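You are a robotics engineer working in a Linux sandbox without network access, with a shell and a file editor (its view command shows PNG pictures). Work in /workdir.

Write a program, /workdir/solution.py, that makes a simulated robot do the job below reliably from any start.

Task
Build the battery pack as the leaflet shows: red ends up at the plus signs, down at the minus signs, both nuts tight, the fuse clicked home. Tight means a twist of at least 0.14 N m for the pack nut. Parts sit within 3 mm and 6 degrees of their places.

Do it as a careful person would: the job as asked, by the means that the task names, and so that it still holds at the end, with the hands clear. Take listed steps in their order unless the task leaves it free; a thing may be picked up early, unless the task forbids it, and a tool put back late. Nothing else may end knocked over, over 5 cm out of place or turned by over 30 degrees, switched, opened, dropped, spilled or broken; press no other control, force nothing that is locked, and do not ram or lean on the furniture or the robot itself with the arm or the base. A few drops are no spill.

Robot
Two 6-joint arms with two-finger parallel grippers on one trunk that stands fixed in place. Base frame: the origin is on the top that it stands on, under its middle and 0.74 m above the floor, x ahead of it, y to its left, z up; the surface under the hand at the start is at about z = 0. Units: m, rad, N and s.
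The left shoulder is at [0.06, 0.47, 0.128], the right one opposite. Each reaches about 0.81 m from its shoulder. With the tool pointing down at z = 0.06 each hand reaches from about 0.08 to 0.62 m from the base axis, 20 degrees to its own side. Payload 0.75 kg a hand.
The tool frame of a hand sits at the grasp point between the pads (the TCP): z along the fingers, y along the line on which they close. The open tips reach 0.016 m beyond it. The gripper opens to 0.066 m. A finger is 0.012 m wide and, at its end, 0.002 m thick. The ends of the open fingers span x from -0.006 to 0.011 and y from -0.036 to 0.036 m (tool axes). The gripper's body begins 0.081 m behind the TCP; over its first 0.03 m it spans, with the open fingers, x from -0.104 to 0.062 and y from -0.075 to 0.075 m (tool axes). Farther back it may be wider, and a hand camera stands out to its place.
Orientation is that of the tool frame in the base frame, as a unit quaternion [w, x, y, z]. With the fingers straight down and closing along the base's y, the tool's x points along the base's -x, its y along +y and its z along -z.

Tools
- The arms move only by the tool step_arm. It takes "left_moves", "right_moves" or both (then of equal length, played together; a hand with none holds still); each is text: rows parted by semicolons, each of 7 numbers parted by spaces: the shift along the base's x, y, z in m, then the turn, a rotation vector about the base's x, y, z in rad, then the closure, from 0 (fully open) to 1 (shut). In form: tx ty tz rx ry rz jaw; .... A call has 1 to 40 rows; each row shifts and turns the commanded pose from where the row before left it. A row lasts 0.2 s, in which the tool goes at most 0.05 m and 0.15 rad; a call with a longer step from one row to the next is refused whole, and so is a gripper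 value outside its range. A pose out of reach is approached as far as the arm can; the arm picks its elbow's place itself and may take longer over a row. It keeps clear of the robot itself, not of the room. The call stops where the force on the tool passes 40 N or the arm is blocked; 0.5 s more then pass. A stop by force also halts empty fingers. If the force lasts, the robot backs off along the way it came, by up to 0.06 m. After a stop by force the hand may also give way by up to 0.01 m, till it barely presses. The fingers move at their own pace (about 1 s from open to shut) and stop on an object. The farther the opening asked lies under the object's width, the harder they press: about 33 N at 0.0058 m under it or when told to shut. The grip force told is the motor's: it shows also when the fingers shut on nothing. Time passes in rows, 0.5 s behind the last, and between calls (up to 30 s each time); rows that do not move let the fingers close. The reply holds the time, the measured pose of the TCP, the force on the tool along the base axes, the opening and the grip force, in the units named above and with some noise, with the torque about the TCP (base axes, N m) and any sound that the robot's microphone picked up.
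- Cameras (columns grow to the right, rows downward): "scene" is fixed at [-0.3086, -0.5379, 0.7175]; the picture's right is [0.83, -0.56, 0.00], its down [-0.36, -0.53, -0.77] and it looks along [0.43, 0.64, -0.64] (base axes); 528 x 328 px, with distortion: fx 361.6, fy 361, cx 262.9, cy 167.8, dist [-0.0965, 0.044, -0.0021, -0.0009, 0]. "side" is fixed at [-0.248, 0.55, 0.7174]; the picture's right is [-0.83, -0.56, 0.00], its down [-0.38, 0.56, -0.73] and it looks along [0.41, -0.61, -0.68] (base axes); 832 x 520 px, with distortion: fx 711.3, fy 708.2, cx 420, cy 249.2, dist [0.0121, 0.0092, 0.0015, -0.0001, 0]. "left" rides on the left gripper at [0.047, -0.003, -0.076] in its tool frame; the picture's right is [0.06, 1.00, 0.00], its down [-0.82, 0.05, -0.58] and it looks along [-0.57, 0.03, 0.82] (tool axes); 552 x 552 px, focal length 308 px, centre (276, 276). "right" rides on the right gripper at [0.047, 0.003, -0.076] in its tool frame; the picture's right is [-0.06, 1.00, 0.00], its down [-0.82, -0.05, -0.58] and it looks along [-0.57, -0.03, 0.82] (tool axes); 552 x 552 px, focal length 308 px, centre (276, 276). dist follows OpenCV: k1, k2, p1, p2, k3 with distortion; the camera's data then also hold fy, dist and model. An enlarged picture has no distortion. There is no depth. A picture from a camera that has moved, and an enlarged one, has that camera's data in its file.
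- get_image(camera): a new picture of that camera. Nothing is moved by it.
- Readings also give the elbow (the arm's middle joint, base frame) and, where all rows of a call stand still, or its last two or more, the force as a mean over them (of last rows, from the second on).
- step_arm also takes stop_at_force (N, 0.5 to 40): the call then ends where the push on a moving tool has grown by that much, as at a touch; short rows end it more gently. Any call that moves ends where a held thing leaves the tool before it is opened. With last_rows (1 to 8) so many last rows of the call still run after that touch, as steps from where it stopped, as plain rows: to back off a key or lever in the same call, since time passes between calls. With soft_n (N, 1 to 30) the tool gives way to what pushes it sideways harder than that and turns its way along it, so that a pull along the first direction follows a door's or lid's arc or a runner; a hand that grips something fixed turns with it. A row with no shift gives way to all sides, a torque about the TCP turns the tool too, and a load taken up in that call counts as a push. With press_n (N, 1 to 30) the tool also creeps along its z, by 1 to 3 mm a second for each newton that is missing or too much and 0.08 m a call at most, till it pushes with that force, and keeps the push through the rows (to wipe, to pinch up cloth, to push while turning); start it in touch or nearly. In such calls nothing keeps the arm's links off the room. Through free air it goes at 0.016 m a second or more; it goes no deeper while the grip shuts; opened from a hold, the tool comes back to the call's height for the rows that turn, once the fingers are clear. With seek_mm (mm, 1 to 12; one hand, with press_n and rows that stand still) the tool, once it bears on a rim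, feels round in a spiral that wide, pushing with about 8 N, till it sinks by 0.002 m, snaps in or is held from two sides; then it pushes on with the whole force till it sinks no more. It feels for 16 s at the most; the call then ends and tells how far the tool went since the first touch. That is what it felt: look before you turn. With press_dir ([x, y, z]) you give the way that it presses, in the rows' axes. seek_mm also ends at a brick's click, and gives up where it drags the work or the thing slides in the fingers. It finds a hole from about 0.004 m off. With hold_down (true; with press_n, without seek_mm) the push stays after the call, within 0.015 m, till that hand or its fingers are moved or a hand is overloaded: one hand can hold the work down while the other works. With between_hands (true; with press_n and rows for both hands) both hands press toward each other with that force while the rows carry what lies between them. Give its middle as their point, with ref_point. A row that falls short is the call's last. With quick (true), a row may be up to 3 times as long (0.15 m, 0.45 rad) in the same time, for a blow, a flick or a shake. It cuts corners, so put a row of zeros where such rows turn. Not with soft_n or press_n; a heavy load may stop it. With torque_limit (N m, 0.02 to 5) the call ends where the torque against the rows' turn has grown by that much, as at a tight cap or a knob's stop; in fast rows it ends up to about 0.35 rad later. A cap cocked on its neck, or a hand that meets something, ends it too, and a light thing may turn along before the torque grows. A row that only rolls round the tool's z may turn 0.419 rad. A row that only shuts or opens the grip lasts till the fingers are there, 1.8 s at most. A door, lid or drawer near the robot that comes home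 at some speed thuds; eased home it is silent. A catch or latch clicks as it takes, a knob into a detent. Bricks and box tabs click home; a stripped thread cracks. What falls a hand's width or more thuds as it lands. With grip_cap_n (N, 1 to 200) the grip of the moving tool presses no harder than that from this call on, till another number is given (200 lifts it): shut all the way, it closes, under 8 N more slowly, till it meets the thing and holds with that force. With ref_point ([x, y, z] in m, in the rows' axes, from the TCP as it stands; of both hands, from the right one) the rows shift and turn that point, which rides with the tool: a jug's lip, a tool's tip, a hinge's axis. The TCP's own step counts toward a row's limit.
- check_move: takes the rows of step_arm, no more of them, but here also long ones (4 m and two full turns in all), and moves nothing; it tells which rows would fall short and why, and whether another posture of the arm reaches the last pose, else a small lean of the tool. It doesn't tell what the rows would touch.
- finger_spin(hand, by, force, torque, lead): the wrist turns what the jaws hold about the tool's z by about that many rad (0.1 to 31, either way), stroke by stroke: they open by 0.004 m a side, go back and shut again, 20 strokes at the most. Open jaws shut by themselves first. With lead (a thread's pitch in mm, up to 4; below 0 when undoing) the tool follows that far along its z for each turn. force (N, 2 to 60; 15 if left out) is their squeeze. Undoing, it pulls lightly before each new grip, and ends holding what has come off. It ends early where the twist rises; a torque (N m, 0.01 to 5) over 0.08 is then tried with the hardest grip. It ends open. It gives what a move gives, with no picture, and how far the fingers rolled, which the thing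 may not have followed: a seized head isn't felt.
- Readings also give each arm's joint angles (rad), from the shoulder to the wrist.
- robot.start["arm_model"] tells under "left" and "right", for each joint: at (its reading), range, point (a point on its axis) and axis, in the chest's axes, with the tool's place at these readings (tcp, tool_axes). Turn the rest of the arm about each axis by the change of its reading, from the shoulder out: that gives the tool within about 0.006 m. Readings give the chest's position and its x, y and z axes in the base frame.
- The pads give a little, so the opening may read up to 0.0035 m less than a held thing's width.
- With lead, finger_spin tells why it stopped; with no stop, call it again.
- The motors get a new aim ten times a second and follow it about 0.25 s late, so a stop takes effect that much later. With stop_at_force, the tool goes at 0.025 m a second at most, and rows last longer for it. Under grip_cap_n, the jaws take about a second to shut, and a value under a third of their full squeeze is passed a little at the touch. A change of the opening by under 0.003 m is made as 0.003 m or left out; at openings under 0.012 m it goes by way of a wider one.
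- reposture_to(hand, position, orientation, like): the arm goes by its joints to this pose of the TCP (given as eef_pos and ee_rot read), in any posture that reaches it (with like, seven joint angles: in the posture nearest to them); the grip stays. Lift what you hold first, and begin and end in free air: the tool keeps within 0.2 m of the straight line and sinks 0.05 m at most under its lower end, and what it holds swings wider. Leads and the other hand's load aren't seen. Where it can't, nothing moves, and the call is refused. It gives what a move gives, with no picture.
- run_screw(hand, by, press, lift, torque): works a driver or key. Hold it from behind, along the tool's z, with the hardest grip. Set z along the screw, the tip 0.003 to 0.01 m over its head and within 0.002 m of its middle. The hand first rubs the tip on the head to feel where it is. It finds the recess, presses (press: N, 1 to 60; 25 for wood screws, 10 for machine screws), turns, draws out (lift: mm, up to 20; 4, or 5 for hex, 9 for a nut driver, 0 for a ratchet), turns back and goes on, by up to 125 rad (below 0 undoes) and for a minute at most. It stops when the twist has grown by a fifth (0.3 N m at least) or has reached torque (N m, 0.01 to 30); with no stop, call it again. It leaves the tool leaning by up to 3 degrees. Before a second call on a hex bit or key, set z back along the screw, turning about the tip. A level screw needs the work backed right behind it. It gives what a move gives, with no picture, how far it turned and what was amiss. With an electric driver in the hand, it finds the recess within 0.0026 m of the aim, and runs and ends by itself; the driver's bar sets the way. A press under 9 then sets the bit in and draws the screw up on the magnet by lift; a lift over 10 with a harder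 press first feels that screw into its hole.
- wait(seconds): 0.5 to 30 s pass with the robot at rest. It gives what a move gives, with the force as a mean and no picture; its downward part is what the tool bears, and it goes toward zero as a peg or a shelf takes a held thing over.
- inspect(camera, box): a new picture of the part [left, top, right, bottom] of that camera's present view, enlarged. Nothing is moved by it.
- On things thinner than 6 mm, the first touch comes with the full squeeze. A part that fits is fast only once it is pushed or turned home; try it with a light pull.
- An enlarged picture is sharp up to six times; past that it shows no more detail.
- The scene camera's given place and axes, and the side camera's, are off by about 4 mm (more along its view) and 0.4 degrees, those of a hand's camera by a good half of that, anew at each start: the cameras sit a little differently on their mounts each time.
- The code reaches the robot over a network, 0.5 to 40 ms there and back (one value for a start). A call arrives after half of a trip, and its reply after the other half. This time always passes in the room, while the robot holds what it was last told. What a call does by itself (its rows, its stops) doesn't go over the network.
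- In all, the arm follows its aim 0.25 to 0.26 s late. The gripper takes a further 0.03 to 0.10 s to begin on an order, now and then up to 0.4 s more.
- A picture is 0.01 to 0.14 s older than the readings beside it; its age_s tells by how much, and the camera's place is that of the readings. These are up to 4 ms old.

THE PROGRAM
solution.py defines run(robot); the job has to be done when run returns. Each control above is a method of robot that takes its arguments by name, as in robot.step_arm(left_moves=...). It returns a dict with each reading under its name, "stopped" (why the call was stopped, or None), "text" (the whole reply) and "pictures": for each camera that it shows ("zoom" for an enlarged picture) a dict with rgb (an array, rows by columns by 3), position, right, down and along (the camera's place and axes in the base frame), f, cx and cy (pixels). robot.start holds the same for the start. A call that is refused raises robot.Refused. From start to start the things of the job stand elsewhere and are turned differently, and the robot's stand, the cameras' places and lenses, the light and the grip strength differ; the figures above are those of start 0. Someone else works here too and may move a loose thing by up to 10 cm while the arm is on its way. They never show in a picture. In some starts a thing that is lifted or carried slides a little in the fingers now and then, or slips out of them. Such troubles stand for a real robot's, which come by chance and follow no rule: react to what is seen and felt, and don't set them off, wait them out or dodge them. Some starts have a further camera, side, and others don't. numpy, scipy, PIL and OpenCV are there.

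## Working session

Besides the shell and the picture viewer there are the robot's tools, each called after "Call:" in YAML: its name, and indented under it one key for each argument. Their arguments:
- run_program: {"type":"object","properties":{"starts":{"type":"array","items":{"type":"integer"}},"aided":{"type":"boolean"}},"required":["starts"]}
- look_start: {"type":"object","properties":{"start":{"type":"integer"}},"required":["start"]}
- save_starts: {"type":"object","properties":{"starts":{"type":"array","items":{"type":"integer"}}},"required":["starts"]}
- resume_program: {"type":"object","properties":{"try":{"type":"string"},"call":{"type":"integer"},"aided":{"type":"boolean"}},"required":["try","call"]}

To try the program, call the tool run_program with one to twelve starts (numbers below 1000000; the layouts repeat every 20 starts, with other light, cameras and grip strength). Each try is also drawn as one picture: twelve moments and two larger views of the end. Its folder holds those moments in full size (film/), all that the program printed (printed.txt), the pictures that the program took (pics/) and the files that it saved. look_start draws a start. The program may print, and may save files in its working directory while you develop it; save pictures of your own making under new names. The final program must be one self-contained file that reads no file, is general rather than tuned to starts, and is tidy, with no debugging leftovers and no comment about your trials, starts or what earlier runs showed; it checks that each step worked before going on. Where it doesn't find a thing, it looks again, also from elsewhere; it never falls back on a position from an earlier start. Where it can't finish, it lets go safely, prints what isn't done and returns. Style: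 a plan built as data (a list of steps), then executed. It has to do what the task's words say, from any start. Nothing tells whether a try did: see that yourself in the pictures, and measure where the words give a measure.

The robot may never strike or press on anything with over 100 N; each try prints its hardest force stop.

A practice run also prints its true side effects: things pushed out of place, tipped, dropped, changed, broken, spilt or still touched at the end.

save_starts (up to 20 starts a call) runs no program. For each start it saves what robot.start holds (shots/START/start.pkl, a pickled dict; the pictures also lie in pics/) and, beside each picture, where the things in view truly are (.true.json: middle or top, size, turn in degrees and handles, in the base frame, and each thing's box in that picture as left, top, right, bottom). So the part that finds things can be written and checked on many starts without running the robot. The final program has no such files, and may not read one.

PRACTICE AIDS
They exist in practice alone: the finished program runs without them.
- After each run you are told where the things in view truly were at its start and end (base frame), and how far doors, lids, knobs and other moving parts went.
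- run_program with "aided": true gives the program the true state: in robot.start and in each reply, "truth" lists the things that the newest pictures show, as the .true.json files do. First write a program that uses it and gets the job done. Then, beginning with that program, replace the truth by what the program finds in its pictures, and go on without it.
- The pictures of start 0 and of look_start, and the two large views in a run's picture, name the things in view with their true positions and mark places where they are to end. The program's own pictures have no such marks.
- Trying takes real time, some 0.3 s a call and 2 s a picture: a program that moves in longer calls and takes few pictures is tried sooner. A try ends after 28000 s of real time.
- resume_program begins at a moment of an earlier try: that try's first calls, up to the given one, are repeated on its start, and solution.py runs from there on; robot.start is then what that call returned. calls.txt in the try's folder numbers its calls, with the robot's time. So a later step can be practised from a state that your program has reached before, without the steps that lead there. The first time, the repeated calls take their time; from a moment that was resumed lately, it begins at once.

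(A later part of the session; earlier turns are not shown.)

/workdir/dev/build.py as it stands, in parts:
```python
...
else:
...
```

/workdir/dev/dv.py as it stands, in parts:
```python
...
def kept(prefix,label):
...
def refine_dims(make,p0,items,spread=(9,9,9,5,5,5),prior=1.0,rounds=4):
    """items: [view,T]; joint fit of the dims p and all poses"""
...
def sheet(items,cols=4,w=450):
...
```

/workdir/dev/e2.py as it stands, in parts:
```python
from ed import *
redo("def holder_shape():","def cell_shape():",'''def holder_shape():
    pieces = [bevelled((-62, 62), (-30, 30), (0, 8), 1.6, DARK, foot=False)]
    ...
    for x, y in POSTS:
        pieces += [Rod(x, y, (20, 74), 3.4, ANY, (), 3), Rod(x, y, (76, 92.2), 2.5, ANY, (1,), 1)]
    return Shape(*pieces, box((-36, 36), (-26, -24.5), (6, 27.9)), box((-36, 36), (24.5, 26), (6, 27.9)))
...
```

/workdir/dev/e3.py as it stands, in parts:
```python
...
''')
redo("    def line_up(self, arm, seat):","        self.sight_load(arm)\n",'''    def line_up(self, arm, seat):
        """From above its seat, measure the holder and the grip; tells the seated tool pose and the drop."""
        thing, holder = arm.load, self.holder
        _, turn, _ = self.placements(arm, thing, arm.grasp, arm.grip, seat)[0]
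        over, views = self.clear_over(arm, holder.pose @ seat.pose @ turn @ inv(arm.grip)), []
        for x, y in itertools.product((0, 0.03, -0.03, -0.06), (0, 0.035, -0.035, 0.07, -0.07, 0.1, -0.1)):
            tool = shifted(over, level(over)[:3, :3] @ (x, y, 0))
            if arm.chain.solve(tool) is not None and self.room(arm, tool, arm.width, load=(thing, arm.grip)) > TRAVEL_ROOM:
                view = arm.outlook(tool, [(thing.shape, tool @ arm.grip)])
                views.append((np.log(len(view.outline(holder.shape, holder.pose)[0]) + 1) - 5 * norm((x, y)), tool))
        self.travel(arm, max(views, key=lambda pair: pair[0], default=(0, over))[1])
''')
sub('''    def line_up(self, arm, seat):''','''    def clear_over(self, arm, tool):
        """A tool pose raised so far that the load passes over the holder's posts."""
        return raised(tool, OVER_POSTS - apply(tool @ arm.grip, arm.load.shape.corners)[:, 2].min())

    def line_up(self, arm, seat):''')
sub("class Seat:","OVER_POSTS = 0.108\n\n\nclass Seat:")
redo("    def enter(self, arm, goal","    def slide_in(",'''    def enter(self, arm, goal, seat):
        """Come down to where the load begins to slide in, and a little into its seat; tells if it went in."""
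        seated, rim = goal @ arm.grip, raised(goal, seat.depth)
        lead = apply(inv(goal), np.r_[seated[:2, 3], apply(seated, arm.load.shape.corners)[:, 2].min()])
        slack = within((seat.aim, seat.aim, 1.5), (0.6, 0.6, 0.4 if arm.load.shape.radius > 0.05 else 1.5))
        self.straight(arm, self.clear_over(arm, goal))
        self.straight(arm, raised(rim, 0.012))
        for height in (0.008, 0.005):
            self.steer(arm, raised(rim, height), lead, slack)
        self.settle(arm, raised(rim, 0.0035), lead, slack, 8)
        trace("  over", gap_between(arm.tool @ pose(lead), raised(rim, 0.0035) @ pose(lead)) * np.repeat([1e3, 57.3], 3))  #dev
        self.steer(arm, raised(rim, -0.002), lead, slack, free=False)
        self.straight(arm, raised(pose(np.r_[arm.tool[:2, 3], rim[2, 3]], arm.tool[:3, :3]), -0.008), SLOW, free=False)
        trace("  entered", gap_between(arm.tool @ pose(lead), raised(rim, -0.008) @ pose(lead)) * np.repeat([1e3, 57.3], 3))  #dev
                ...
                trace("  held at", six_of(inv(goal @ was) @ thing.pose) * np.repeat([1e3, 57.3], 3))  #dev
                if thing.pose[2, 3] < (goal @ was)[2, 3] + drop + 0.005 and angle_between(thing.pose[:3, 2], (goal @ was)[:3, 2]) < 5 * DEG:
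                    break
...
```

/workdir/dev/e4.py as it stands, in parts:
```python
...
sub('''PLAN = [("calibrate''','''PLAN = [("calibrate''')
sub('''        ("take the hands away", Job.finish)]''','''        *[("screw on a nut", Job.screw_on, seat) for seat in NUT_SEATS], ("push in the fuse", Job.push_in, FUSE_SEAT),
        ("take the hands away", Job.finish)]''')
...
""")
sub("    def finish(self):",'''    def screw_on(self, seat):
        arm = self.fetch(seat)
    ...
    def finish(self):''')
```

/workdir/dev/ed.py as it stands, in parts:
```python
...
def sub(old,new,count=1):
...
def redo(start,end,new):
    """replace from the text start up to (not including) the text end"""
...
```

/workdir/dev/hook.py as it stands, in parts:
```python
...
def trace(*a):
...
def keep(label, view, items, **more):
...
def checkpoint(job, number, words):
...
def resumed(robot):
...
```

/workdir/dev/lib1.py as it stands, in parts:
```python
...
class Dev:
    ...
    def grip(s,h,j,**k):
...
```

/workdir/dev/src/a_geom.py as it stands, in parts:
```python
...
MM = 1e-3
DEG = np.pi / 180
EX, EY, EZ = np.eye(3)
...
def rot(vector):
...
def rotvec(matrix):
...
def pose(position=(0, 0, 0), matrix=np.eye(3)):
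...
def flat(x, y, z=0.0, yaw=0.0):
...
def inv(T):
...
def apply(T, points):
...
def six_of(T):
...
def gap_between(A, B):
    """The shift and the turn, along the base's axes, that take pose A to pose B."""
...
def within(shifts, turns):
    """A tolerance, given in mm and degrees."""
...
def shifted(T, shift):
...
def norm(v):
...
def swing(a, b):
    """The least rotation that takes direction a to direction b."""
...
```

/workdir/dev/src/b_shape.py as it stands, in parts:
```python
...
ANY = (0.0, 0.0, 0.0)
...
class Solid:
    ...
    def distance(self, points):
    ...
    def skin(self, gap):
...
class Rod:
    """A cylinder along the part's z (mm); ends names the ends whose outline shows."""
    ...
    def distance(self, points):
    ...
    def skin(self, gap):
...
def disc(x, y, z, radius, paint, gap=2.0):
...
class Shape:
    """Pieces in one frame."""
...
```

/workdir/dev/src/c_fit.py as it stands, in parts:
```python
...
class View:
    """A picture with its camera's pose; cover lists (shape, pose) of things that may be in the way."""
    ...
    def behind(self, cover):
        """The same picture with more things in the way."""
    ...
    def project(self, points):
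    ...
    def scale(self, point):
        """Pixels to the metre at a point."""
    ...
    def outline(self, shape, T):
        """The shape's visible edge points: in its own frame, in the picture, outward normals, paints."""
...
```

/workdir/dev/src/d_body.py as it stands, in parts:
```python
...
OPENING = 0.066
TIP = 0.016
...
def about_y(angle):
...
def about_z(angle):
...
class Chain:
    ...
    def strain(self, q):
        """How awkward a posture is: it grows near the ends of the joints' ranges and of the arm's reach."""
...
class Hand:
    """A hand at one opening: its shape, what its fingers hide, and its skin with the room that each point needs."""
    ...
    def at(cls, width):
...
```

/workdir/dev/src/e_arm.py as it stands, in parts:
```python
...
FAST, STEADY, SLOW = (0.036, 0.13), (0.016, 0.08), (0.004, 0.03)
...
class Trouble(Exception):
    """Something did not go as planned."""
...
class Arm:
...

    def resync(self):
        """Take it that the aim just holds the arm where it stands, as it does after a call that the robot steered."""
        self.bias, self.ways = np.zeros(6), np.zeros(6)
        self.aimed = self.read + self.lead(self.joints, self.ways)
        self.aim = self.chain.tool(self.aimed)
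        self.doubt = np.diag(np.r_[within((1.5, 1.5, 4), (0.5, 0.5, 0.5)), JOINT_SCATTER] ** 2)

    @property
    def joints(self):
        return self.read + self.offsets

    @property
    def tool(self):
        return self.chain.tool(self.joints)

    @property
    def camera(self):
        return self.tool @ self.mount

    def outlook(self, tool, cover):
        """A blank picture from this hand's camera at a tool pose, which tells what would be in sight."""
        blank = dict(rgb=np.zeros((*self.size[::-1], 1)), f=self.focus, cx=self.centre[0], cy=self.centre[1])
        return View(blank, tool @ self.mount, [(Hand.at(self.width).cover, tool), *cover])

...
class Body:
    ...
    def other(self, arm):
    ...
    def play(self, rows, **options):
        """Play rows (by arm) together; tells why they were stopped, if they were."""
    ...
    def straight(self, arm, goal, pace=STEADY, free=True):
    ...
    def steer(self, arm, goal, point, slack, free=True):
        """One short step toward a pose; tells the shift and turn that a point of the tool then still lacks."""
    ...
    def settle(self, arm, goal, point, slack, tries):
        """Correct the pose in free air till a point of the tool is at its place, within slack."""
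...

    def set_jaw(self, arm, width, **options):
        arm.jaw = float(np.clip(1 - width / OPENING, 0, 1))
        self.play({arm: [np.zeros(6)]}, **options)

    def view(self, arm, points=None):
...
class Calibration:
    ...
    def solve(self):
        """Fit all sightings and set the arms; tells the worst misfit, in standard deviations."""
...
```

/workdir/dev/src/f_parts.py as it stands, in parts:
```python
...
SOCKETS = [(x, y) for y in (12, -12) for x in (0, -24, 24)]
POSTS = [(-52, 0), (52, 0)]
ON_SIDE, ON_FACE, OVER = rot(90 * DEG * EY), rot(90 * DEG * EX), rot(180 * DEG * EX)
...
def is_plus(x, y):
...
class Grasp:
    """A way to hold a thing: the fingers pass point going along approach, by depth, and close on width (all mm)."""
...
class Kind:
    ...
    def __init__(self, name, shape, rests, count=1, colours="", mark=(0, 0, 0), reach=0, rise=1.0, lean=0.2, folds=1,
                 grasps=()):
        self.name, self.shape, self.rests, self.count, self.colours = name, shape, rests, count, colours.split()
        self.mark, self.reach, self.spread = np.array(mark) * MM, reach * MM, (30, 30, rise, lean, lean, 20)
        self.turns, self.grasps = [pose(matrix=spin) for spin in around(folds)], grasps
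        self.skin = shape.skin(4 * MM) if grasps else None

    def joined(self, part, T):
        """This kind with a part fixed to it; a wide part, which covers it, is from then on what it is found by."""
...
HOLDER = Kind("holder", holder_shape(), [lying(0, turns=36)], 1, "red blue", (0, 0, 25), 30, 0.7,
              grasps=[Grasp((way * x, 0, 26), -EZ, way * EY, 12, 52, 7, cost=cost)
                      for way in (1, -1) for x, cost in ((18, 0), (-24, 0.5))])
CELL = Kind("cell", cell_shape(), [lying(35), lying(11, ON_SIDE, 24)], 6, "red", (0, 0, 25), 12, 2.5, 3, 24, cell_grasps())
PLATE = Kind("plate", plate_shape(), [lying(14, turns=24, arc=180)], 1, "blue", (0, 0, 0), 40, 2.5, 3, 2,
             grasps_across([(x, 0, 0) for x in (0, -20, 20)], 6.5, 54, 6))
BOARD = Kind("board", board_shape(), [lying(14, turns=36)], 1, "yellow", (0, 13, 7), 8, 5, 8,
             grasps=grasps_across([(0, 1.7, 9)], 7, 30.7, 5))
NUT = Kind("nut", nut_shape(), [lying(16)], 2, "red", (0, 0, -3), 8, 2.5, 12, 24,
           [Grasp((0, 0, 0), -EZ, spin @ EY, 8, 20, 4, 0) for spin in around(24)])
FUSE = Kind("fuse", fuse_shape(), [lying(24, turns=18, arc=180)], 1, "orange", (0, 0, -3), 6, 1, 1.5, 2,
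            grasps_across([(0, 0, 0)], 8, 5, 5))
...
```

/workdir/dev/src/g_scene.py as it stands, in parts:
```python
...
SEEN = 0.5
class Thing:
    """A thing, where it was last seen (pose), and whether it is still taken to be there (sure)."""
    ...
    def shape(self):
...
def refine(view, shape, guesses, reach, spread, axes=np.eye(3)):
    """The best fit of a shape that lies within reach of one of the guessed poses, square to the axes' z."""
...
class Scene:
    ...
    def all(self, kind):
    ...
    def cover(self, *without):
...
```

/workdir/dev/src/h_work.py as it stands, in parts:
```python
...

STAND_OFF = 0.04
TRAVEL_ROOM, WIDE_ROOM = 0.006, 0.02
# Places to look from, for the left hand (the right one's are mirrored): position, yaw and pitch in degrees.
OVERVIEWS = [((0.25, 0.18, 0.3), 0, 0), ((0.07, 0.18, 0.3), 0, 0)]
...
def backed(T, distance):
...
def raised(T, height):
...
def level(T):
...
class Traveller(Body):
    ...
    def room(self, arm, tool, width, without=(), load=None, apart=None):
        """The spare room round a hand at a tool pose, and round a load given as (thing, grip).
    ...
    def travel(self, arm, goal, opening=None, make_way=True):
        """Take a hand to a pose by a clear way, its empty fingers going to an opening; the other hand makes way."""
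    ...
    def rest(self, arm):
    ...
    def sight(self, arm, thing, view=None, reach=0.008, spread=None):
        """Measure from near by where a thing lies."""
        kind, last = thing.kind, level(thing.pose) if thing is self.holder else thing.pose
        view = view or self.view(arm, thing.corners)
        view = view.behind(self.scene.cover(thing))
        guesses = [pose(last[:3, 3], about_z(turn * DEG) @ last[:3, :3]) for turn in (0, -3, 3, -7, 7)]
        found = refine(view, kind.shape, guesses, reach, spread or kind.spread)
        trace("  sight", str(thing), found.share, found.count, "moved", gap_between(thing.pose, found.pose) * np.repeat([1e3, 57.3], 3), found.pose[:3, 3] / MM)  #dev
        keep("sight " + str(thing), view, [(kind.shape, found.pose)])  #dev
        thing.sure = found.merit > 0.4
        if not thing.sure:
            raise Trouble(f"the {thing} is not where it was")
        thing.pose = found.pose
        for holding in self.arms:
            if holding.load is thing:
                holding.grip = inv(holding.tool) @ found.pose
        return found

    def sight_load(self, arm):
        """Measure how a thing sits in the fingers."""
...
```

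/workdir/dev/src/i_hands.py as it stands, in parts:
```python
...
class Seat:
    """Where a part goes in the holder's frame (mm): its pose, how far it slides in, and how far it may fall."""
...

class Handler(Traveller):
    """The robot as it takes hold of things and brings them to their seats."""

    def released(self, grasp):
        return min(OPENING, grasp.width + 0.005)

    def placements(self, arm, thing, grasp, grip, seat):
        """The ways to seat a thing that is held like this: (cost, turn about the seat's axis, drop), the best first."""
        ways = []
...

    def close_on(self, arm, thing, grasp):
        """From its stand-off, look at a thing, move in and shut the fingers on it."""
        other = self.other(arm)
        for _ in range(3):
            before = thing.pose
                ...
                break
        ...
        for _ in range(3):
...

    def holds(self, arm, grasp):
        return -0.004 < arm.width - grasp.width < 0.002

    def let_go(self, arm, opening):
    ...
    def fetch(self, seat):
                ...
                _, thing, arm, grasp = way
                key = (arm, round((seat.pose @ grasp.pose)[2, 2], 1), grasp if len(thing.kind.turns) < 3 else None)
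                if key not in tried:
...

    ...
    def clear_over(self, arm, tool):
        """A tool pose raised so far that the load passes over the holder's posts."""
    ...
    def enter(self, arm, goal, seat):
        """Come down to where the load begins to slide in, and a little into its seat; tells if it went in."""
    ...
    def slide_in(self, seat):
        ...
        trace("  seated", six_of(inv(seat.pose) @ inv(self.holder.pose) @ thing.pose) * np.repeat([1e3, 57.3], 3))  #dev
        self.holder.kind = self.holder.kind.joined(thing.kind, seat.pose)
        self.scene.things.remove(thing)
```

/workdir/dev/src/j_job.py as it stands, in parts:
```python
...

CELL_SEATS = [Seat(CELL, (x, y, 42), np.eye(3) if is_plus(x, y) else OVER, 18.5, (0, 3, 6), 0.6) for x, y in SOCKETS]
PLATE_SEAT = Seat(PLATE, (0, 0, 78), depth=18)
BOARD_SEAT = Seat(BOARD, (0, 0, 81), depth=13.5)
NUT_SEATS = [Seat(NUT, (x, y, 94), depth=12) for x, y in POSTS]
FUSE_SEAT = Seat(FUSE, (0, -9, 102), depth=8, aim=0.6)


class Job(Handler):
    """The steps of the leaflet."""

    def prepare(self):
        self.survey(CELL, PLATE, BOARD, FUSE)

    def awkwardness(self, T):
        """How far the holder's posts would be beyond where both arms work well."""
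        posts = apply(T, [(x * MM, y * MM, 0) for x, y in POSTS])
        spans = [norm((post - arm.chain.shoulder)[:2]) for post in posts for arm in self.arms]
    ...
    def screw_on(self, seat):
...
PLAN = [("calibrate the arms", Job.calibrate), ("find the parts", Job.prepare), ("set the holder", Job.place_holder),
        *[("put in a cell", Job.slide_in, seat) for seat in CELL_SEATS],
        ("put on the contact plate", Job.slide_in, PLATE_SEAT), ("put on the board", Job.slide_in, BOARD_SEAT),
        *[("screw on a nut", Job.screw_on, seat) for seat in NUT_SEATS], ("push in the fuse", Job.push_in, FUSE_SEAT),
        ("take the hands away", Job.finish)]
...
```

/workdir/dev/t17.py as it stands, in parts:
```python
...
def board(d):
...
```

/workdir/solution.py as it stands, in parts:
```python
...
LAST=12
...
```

View /workdir/dev/t.png

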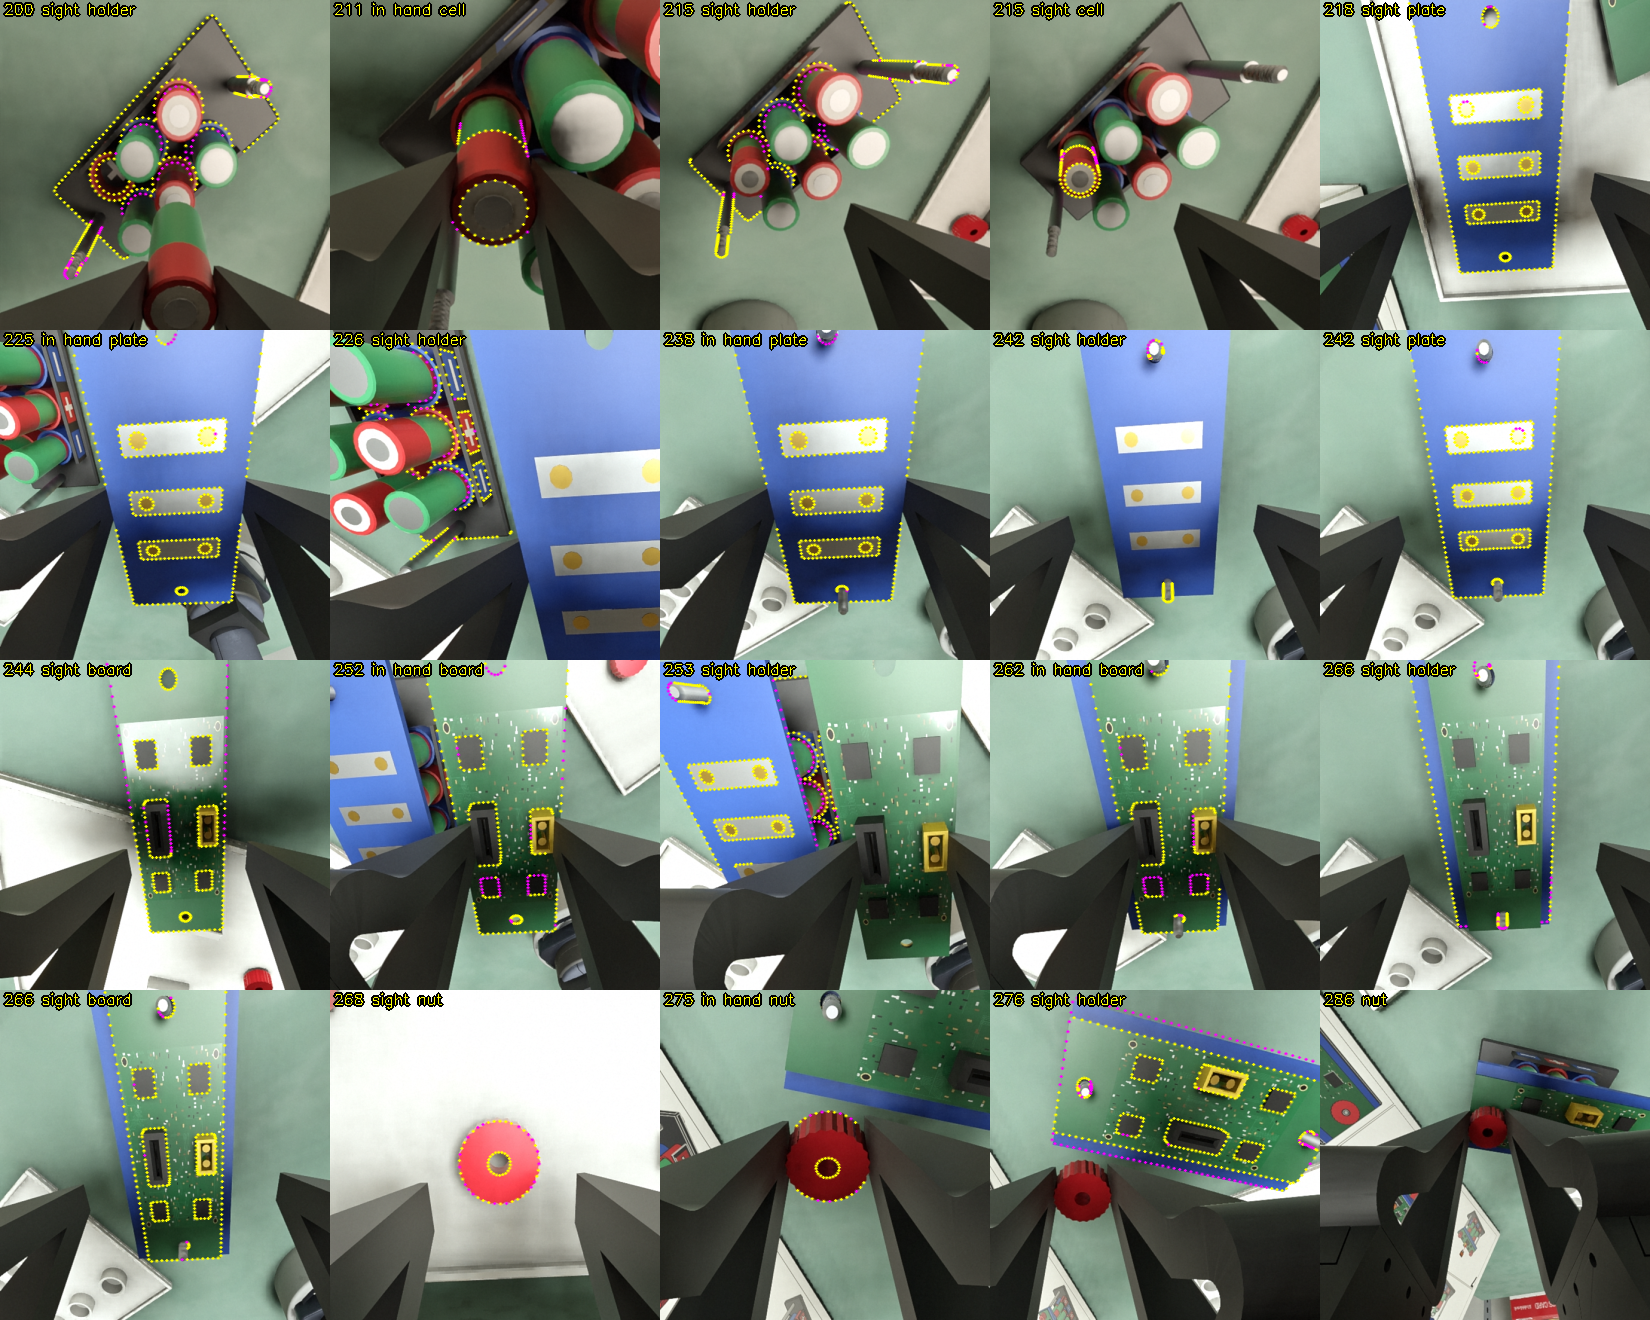

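```bash
cd /workdir/dev; cat > t40.py <<'E'
from dv import *
V=[v for v in kept('015','sight holder|calibrate') if v.n<215]
print(len(V))
base=[p for p in HOLDER.shape.pieces if not (isinstance(p,Rod) and p.zs[0]>0.07)]
def make(z,r,z2,r2):
    return Shape(*base,*[Rod(x,y,(76,z2),r2,ANY,(),1) for x,y in POSTS],*[disc(x,y,z,r,(0.4,0.2,0.4),0.5) for x,y in POSTS])
V=[v for v in V if v.n<45]
p,items=refine_dims(make,[93.5,1.9,92.5,2.5],[[v,v.T] for v in V],prior=[2,1,0.01,1],rounds=4)
out=[]
for v,T in items[:24]:
    for x,y in POSTS[:1]:
        c=v.project(apply(T,np.array([x,y,90])*MM)); s=int(v.scale(apply(T,np.array([x,y,90])*MM))*0.012)
        if c.min()<s or c.max()>v.size[0]-s: continue
        x0,y0=(c-s).astype(int); pic=dict(rgb=v.rgb[y0:y0+2*s,x0:x0+2*s],f=v.f,cx=v.centre[0]+.5-x0,cy=v.centre[1]+.5-y0)
        out.append((View(pic,v.camera),[(make(*p),T)]))
sheet(out[:12],6,260)
E
python t40.py
```

```text
67
[93.59  1.67 92.5   2.47] sd [0.09 0.05 0.01 0.02] share 0.906
[93.6   1.58 92.5   2.47] sd [0.09 0.04 0.01 0.02] share 0.92
[93.6   1.56 92.5   2.46] sd [0.09 0.04 0.01 0.02] share 0.922
[93.6   1.56 92.5   2.46] sd [0.09 0.04 0.01 0.02] share 0.922
```

View /workdir/dev/t.png

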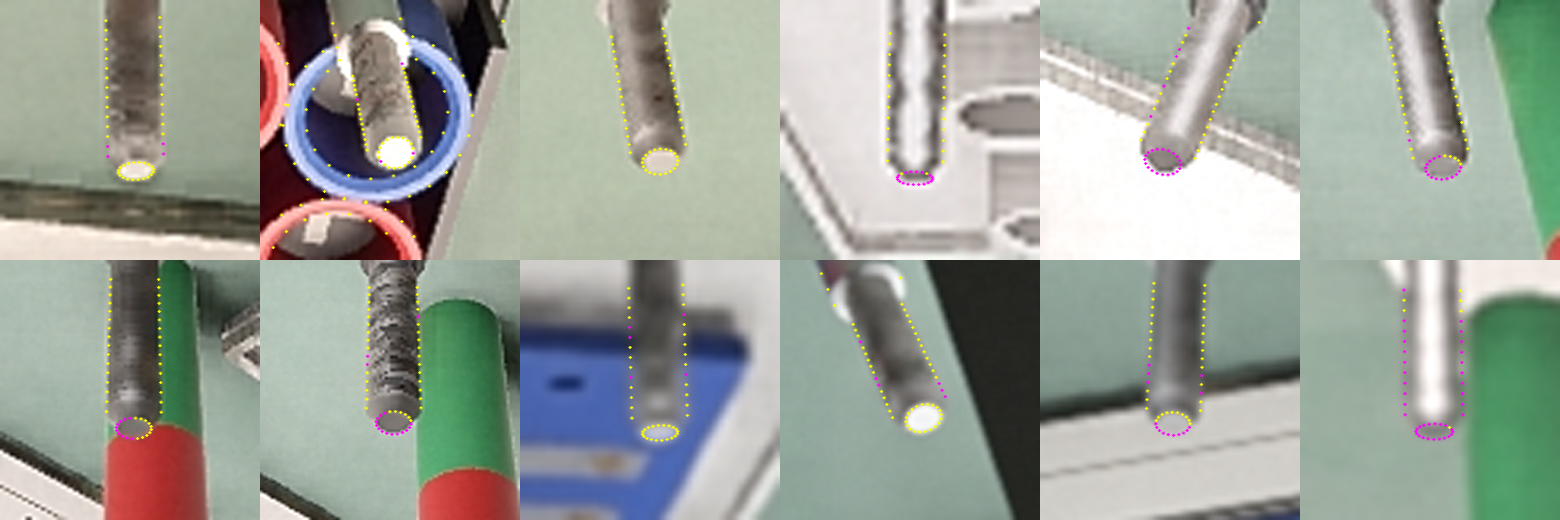

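```bash
cd /workdir/dev; cat > p1.py <<'E'
from ed import *
sub('''Rod(x, y, (76, 92.2), 2.5, ANY, (1,), 1)]''','''*post_end(x, y, 76)]''')
sub('''def holder_shape():''','''def post_end(x, y, start):
    return Rod(x, y, (start, 92.2), 2.47, ANY, (), 1), disc(x, y, 93.6, 1.56, ANY, 1)


def holder_shape():''')
sub('''    def set_jaw(self, arm, width, **options):
        arm.jaw = float(np.clip(1 - width / OPENING, 0, 1))
        self.play({arm: [np.zeros(6)]}, **options)
''','''    def set_jaw(self, arm, width):
        self.roll(arm, width, 0)

    def roll(self, arm, width, angle, step=0.4, **options):
        """Bring the jaws to a width, then turn the hand about its own axis; tells why that was stopped, if it was."""
        arm.jaw, count = float(np.clip(1 - width / OPENING, 0, 1)), int(np.ceil(abs(angle) / step))
        row = np.r_[0, 0, 0, np.round(arm.aim[:3, 2] * angle / max(count, 1), 4)]
        arm.aim = pose(arm.aim[:3, 3], rot(row[3:] * count) @ arm.aim[:3, :3])
        arm.aimed = arm.aimed - np.r_[np.zeros(5), arm.chain.sign * angle]
        return self.play({arm: [np.zeros(6)] + [row] * count + [np.zeros(6)] * bool(count)}, **options)
''')
sub('''    @property
    def camera(self):
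        return self.tool @ self.mount
''','''    @property
    def camera(self):
        return self.tool @ self.mount

    @property
    def rolled(self):
        """The wrist's roll, counted in the way that tightens a nut."""
        return -self.chain.sign * self.read[5]
''')
sub('''        view = view.behind(self.scene.cover(thing))
        guesses = [pose''','''        view = view.behind(self.scene.cover(thing if thing in self.scene.things else self.holder))
        guesses = [pose''')
redo('''class Seat:''','''class Handler''','''class Seat:
    """Where a part goes in the holder's frame (mm).

    It slides in by depth and may be let go by one of drops above its place; it is aimed to within aim, at the
    posts where it has any to go over.
    """

    def __init__(self, kind, position, matrix=np.eye(3), depth=0.0, drops=(0,), aim=0.4, posts=()):
        self.kind, self.pose, self.aim = kind, pose(np.array(position) * MM, matrix), aim
        self.depth, self.drops = depth * MM, [drop * MM for drop in drops]
        self.guide = Shape(*(piece for x, y in posts for piece in post_end(x, y, 82))) if posts else None


''')
redo('''    def close_on(self, arm, thing, grasp):''','''    def holds(self''','''    def move_in(self, arm, thing, grasp):
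        """From its stand-off, look at a thing and bring the open fingers round it."""
        for _ in range(3):
            before = thing.pose
            self.sight(arm, thing, spread=(5, 5, 5, 3, 3, 3) if self.other(arm).load is thing else None)
            if norm(gap_between(before @ grasp.pose, thing.pose @ grasp.pose)[:3]) < 0.006:
                break
            self.straight(arm, backed(thing.pose @ grasp.pose, STAND_OFF))
        goal = thing.pose @ grasp.pose
        tips, slack = (0, 0, TIP), within((1, 1, 1.2), (1, 1, 1.5))
        self.straight(arm, backed(goal, grasp.depth + 0.006))
        self.settle(arm, backed(goal, grasp.depth + 0.005), tips, 1.3 * slack, 3)
        self.straight(arm, backed(goal, 0.002), SLOW, free=False)
        for _ in range(3):
            if norm(self.steer(arm, goal, tips, slack, free=False) / slack) < 1.6:
                break

    def close_on(self, arm, thing, grasp):
        self.move_in(arm, thing, grasp)
        self.set_jaw(arm, 0)
        trace("  closed on", str(thing), arm.side, arm.width, gap_between(arm.tool, thing.pose @ grasp.pose) * np.repeat([1e3, 57.3], 3))  #dev
        if not self.holds(arm, grasp):
            self.set_jaw(arm, grasp.opening)
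            self.straight(arm, backed(arm.tool, STAND_OFF))
            thing.sure = self.other(arm).load is thing
            raise Trouble(f"the fingers missed the {thing}")
        arm.load, arm.grasp, arm.grip = thing, grasp, inv(arm.tool) @ thing.pose
        arm.grip[1, 3] = inv(grasp.pose)[1, 3]

''')
redo('''    def line_up(self, arm, seat):''','''    def enter(self''','''    def line_up(self, arm, seat):
        """From above its seat, measure the holder and the grip; tells the seated tool pose and the drop."""
        thing, holder = arm.load, self.holder
        _, turn, _ = self.seatings(arm, seat)[0]
        over, views = self.clear_over(arm, holder.pose @ seat.pose @ turn @ inv(arm.grip)), []
        for x, y in itertools.product((0, 0.03, -0.03, -0.06), (0, 0.035, -0.035, 0.07, -0.07, 0.1, -0.1)):
            tool = shifted(over, level(over)[:3, :3] @ (x, y, 0))
            if arm.chain.solve(tool) is not None and self.room(arm, tool, arm.width, load=(thing, arm.grip)) > TRAVEL_ROOM:
                view = arm.outlook(tool, [(thing.shape, tool @ arm.grip)])
                edges = [len(view.outline(shape, holder.pose)[0]) for shape in (holder.shape, seat.guide) if shape]
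                views.append((np.sum(np.log1p(edges)) - 5 * norm((x, y)), tool))
        self.travel(arm, max(views, key=lambda pair: pair[0], default=(0, over))[1])
        self.sight_load(arm)
        self.sight(arm, holder)
        base = holder.pose
        if seat.guide:
            view = self.view(arm, apply(base, seat.guide.corners)).behind(self.scene.cover(holder))
            found = refine(view, seat.guide, [base], 0.002, (1, 1, 0.1, 0.05, 0.05, 0.05))
            trace("  guide", found.share, found.count, six_of(inv(base) @ found.pose) * np.repeat([1e3, 57.3], 3))  #dev
            keep("guide", view, [(seat.guide, found.pose)])  #dev
            base = found.pose if found.merit > SEEN else base
        _, turn, drop = min(self.seatings(arm, seat), key=lambda way: way[0] + 3 * norm(rotvec((way[1] @ inv(turn))[:3, :3])))
        return base @ seat.pose @ turn @ inv(arm.grip), drop

    def seatings(self, arm, seat):
        ways = self.placements(arm, arm.load, arm.grasp, arm.grip, seat)
        if not ways:
            raise Trouble(f"the {arm.load} sits badly in the fingers")
        return ways

''')
sub('''(goal @ was)[2, 3] + drop + 0.005 and''','''(goal @ was)[2, 3] + (seat.depth + 2 * drop) / 3 and''')
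sub('''        self.holder.kind = self.holder.kind.joined(thing.kind, seat.pose)
        self.scene.things.remove(thing)''','''        self.holder.kind = self.holder.kind.joined(thing.kind, seat.pose)
        self.scene.things.remove(thing)

    def fitted(self, seat):
        """The part in a seat, as a thing by itself."""
        thing = Thing(seat.kind)
        thing.pose = self.holder.pose @ seat.pose
        return thing''')
redo('''CELL_SEATS = [''','''class Job''','''CELL_SEATS = [Seat(CELL, (x, y, 42), np.eye(3) if is_plus(x, y) else OVER, 18.5, (0, 3, 6), 0.6) for x, y in SOCKETS]
PLATE_SEAT = Seat(PLATE, (0, 0, 78), depth=18)
BOARD_SEAT = Seat(BOARD, (0, 0, 81), depth=13.5, posts=POSTS)
NUT_SEATS = [Seat(NUT, (x, y, 94.5), depth=12.5, drops=(6,), posts=[(x, y)]) for x, y in POSTS]
FUSE_SEAT = Seat(FUSE, (0, -9, 102), depth=8, aim=0.6)

SPINNING = [Grasp((0, 0, 0), -EZ, spin @ EY, 9, 20, 4, 0) for spin in around(24)]
TWISTING = [Grasp((0, 0, 0), -EZ, spin @ EY, 10, 20, 4, 2.5) for spin in around(24)]
STEADYING = [Grasp((0, 0, -4), spin @ about_y(lean * DEG) @ -EZ, way * spin @ EY, 4.5, 20, 6)
             for spin in around(12) for lean in (40, 55) for way in (1, -1)]
LIGHT_HOLD = 0.0173
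STROKE = 4.7
TWIST_NEEDED, TWIST_AIMED, WRIST_FRICTION = 0.14, 0.21, 0.035


''')
redo('''    def screw_on(self, seat):''','''    def finish(self''','''    def reaches(self, arm, T, grasps, roll=0.0):
        """The grasps of a thing at T that an arm reaches, with its wrist best at this roll: (cost, grasp), the best first."""
        ways = []
        for grasp in grasps:
            qs = [arm.chain.solve(backed(T @ grasp.pose, back)) for back in (0, STAND_OFF)]
            if all(q is not None for q in qs):
                ways.append((arm.chain.strain(qs[1]) + 0.2 * (abs(qs[1][3]) + abs(arm.chain.sign * qs[1][5] + roll)), grasp))
        return sorted(ways, key=lambda way: way[0])

    def sight_nut(self, arm, nut):
        """Measure where a nut is on its post, upright as the post keeps it."""
        upright = level(nut.pose)[:3, :3]
        self.sight(arm, nut, spread=(3, 3, 3, 0.3, 0.3, 0.3))
        nut.pose = pose(nut.pose[:3, 3], upright)

    def run_down(self, seat):
        """Spin a nut down its post, with a light hold that slips where the nut meets the board."""
        nut = self.fitted(seat)
        ways = [(cost, arm, grasp) for arm in self.arms for cost, grasp in self.reaches(arm, nut.pose, SPINNING, -STROKE / 2)]
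        if not ways:
            raise Trouble("the nut is out of reach")
        _, arm, grasp = min(ways, key=lambda way: way[0] + 10 * norm((way[1].tool - nut.pose)[:3, 3]))
        self.rest(self.other(arm))
        self.travel(arm, backed(nut.pose @ grasp.pose, STAND_OFF), grasp.opening)
        self.sight(arm, self.holder)
        nut = self.fitted(seat)
        home, nut.pose = nut.pose[2, 3], raised(nut.pose, seat.drops[0] / 2)
        self.move_in(arm, nut, grasp)
        for stroke in range(16):
            stopped = self.roll(arm, LIGHT_HOLD, STROKE / 2 - arm.rolled, torque_limit=0.07)
            self.roll(arm, grasp.opening, -STROKE / 2 - arm.rolled)
            self.sight_nut(arm, nut)
            trace("  stroke", stroke, stopped, (nut.pose[2, 3] - home) / MM)  #dev
            if stopped and nut.pose[2, 3] < home + 0.0025:
                return self.straight(arm, raised(arm.tool, STAND_OFF))
            upright = swing(arm.tool[:3, 2], -EZ) @ arm.tool[:3, :3]
            goal = pose(apply(nut.pose, grasp.pose[:3, 3]), upright)
            self.settle(arm, goal, (0, 0, TIP), within((1, 1, 1.2), (1.5, 1.5, 5)), 2)
        raise Trouble("the nut does not run down")

    def twosome(self, nut, held):
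        """Which hand turns a nut and how, and how the other one steadies the pack by the nut that is held."""
        ways = [(cost + extra, arm, grasp, hold) for arm in self.arms
                for cost, grasp in self.reaches(arm, nut, TWISTING, -0.3)[:16:2]
                for extra, hold in self.reaches(self.other(arm), held, STEADYING)]
        for least in (0.025, TRAVEL_ROOM):
            for _, arm, grasp, hold in sorted(ways, key=lambda way: way[0]):
                helper, turned = held @ hold.pose, [nut @ grasp.pose @ flat(0, 0, -back, turn) for back, turn in ((0, 0), (0, 0.7), (STAND_OFF, 0))]
                if all(Hand.at(hold.opening).shape.distance(apply(inv(helper) @ T, Hand.at(grasp.opening).skin)).min() > least for T in turned) \\
                        and all(self.room(arm, backed(helper, back), hold.opening) > 0 for back in (0, STAND_OFF)):
                    return arm, grasp, hold
        raise Trouble("the hands do not both reach the pack")

    def twist(self, arm, grasp):
        """One short, hard stroke on a nut; tells the highest twist (N m) that it took."""
        self.set_jaw(arm, 0)
        if not self.holds(arm, grasp):
            raise Trouble("the fingers missed the nut")
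        start, highest = arm.tool, 0.0
        for _ in range(6):
            self.roll(arm, 0, 0.1, 0.05)
            highest = max(highest, -arm.tool[:3, 2] @ self.reply[arm.side + "_torque"] - WRIST_FRICTION)
            strayed = norm((arm.tool - start)[:2, 3])
            trace("   twist", arm.rolled / DEG, "lag", -arm.chain.sign * (arm.aimed - arm.read)[5] / DEG, "T", -arm.tool[:3, 2] @ self.reply[arm.side + "_torque"], "strayed", strayed / MM, arm.width, self.reply[arm.side + "_grasp_force"], self.reply[arm.side + "_force"])  #dev
            if highest > TWIST_AIMED or strayed > 0.0025:
                break
        self.roll(arm, grasp.opening, gap_between(arm.tool, start)[3:] @ start[:3, 2])
        return highest

    def tighten(self, seat, other_seat):
        """Turn a nut till it is tight, while the other hand keeps the pack from turning along."""
        nut, held = self.fitted(seat), self.fitted(other_seat)
        arm, grasp, hold = self.twosome(nut.pose, held.pose)
        helper = self.other(arm)
        self.travel(helper, backed(held.pose @ hold.pose, STAND_OFF), hold.opening)
        self.move_in(helper, held, hold)
        self.set_jaw(helper, LIGHT_HOLD)
        self.travel(arm, backed(nut.pose @ grasp.pose, STAND_OFF), grasp.opening, make_way=False)
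        self.move_in(arm, nut, grasp)
        twists = []
        while len(twists) < 12 and max(twists, default=0) < TWIST_AIMED:
            twists.append(self.twist(arm, grasp))
            self.sight_nut(arm, nut)
            trace("  twists", np.array(twists), [(t["name"], t["centre"], t["yaw"]) for t in self.robot.truth or () if "nut" in t["name"] or "holder" in t["name"]])  #dev
            self.settle(arm, nut.pose @ grasp.pose, (0, 0, TIP), within((0.8, 0.8, 1), (1.5, 1.5, 5)), 3)
        self.straight(arm, raised(arm.tool, STAND_OFF))
        self.set_jaw(helper, hold.opening)
        self.straight(helper, backed(helper.tool, STAND_OFF))
        self.sight(arm, self.holder)
        if max(twists) < TWIST_NEEDED:
            raise Trouble("the nut does not get tight")

    def push_in(self, seat):
        pass

''')
sub('''*[("screw on a nut", Job.screw_on, seat) for seat in NUT_SEATS], ("push''','''*[step for seat in NUT_SEATS for step in (("put on a nut", Job.slide_in, seat), ("run a nut down", Job.run_down, seat))],
        ("tighten the first nut", Job.tighten, *NUT_SEATS), ("tighten the second nut", Job.tighten, *NUT_SEATS[::-1]),
        ("push''')
sub('''spread=(5, 5, 5, 3, 3, 3) if self.other(arm).load is thing else None)''','''spread=(5, 5, 5, 3, 3, 3) if self.other(arm).load is thing else None)''')
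sub('''        found = refine(view, kind.shape, guesses, reach, spread or kind.spread)
        trace("  sight"''','''        found = refine(view, kind.shape, guesses, reach, spread or (kind.spread if thing in self.scene.things else FITTED))
        trace("  sight"''')
sub('''STAND_OFF = 0.04
''','''STAND_OFF = 0.04
FITTED = (4, 4, 3, 0.3, 0.3, 0.3)
''')
redo('''    def sight_nut(self''','''    def run_down(''','')
sub('self.sight_nut(arm, nut)','self.sight(arm, nut, reach=0.005)',0)
sub('''        guesses = [pose(last[:3, 3], about_z(turn * DEG) @ last[:3, :3]) for turn in (0, -3, 3, -7, 7)]''','''        guesses = [pose(last[:3, 3], about_z(turn * DEG) @ last[:3, :3]) for turn in (0, -3, 3, -7, 7)[:1 if kind.round else 5]]''')
sub('''        self.skin = shape.skin(4 * MM) if grasps else None
''','''        self.skin, self.round = shape.skin(4 * MM) if grasps else None, folds > 2
''')
sub('''grasp if len(thing.kind.turns) < 3 else None''','''None if thing.kind.round else grasp''')
E
python p1.py; cat > x_a.py <<'E'
def run(robot):
    job, _ = resumed(robot); arm = job.right; nut = arm.load; seat = NUT_SEATS[0]
    job.holder.kind.round = False
    job.let_go(arm, 0.025); job.straight(arm, raised(arm.tool, 0.035))
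    job.holder.kind = job.holder.kind.joined(NUT, seat.pose); job.scene.things.remove(nut)
    for number, (words, step, *details) in list(enumerate(PLAN))[12:LAST]:
        checkpoint(job, number, words)
        step(job, *details)
    checkpoint(job, number + 1, "end")
E
python build.py x_a.py from=015_start2:12 last=17
```

```text
resume 015_start2 call 286
1912 lines
```

Call:
resume_program:
  try: "015_start2"
  call: 286
  aided: true

```text
start 2: the program ran to its end; ended at 873 s after 210 calls; force stops 0; side effects: none; picture: runs/021_start2/film.png
truly, at the start (base frame, m): cell holder middle [0.198, -0.002, 0.047], turned 127.0 degrees; pack cell middle [0.103, 0.239, 0.037], turned 16.0 degrees; pack cell middle [0.176, 0.278, 0.037], turned 32.0 degrees; pack cell middle [0.133, 0.278, 0.037], turned -139.0 degrees; pack cell middle [0.201, 0.11, 0.033], turned -128.0 degrees; pack cell middle [0.102, 0.179, 0.037], turned -79.0 degrees; pack cell middle [0.224, 0.145, 0.037], turned 25.0 degrees; contact plate middle [0.25, -0.19, 0.009], turned -90.0 degrees; protection board middle [0.205, -0.284, 0.013], turned 110.0 degrees; blade fuse middle [0.118, -0.24, 0.014], turned -90.0 degrees; pack nut middle [0.16, -0.14, 0.011], turned 171.0 degrees; pack nut middle [0.118, -0.185, 0.011], turned -90.0 degrees; battery pack leaflet middle [0.427, 0.024, 0.133], turned -93.0 degrees; lid tray middle [0.19, -0.19, 0.008], turned -90.0 degrees; cell tray middle [0.17, 0.205, 0.009], turned -90.0 degrees
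truly, at the end (base frame, m): cell holder middle [0.202, 0.009, 0.047], turned 132.0 degrees; pack cell middle [0.211, 0.017, 0.041], turned -89.0 degrees; pack cell middle [0.227, -0.001, 0.041], turned -2.0 degrees; pack cell middle [0.195, 0.035, 0.041], turned 118.0 degrees; pack cell middle [0.193, 0.001, 0.041], turned -129.0 degrees; pack cell middle [0.177, 0.019, 0.041], turned 61.0 degrees; pack cell middle [0.209, -0.017, 0.041], turned -39.0 degrees; contact plate middle [0.202, 0.009, 0.074], turned -48.0 degrees; protection board middle [0.202, 0.009, 0.085], turned 132.0 degrees; blade fuse middle [0.118, -0.241, 0.014], turned -90.0 degrees; pack nut middle [0.167, 0.047, 0.089], turned -12.0 degrees; pack nut middle [0.237, -0.03, 0.089], turned 26.0 degrees; lid tray middle [0.19, -0.191, 0.008], turned -90.0 degrees; battery pack leaflet middle [0.427, 0.024, 0.133], turned -93.0 degrees; cell tray middle [0.17, 0.205, 0.009], turned -90.0 degrees
```

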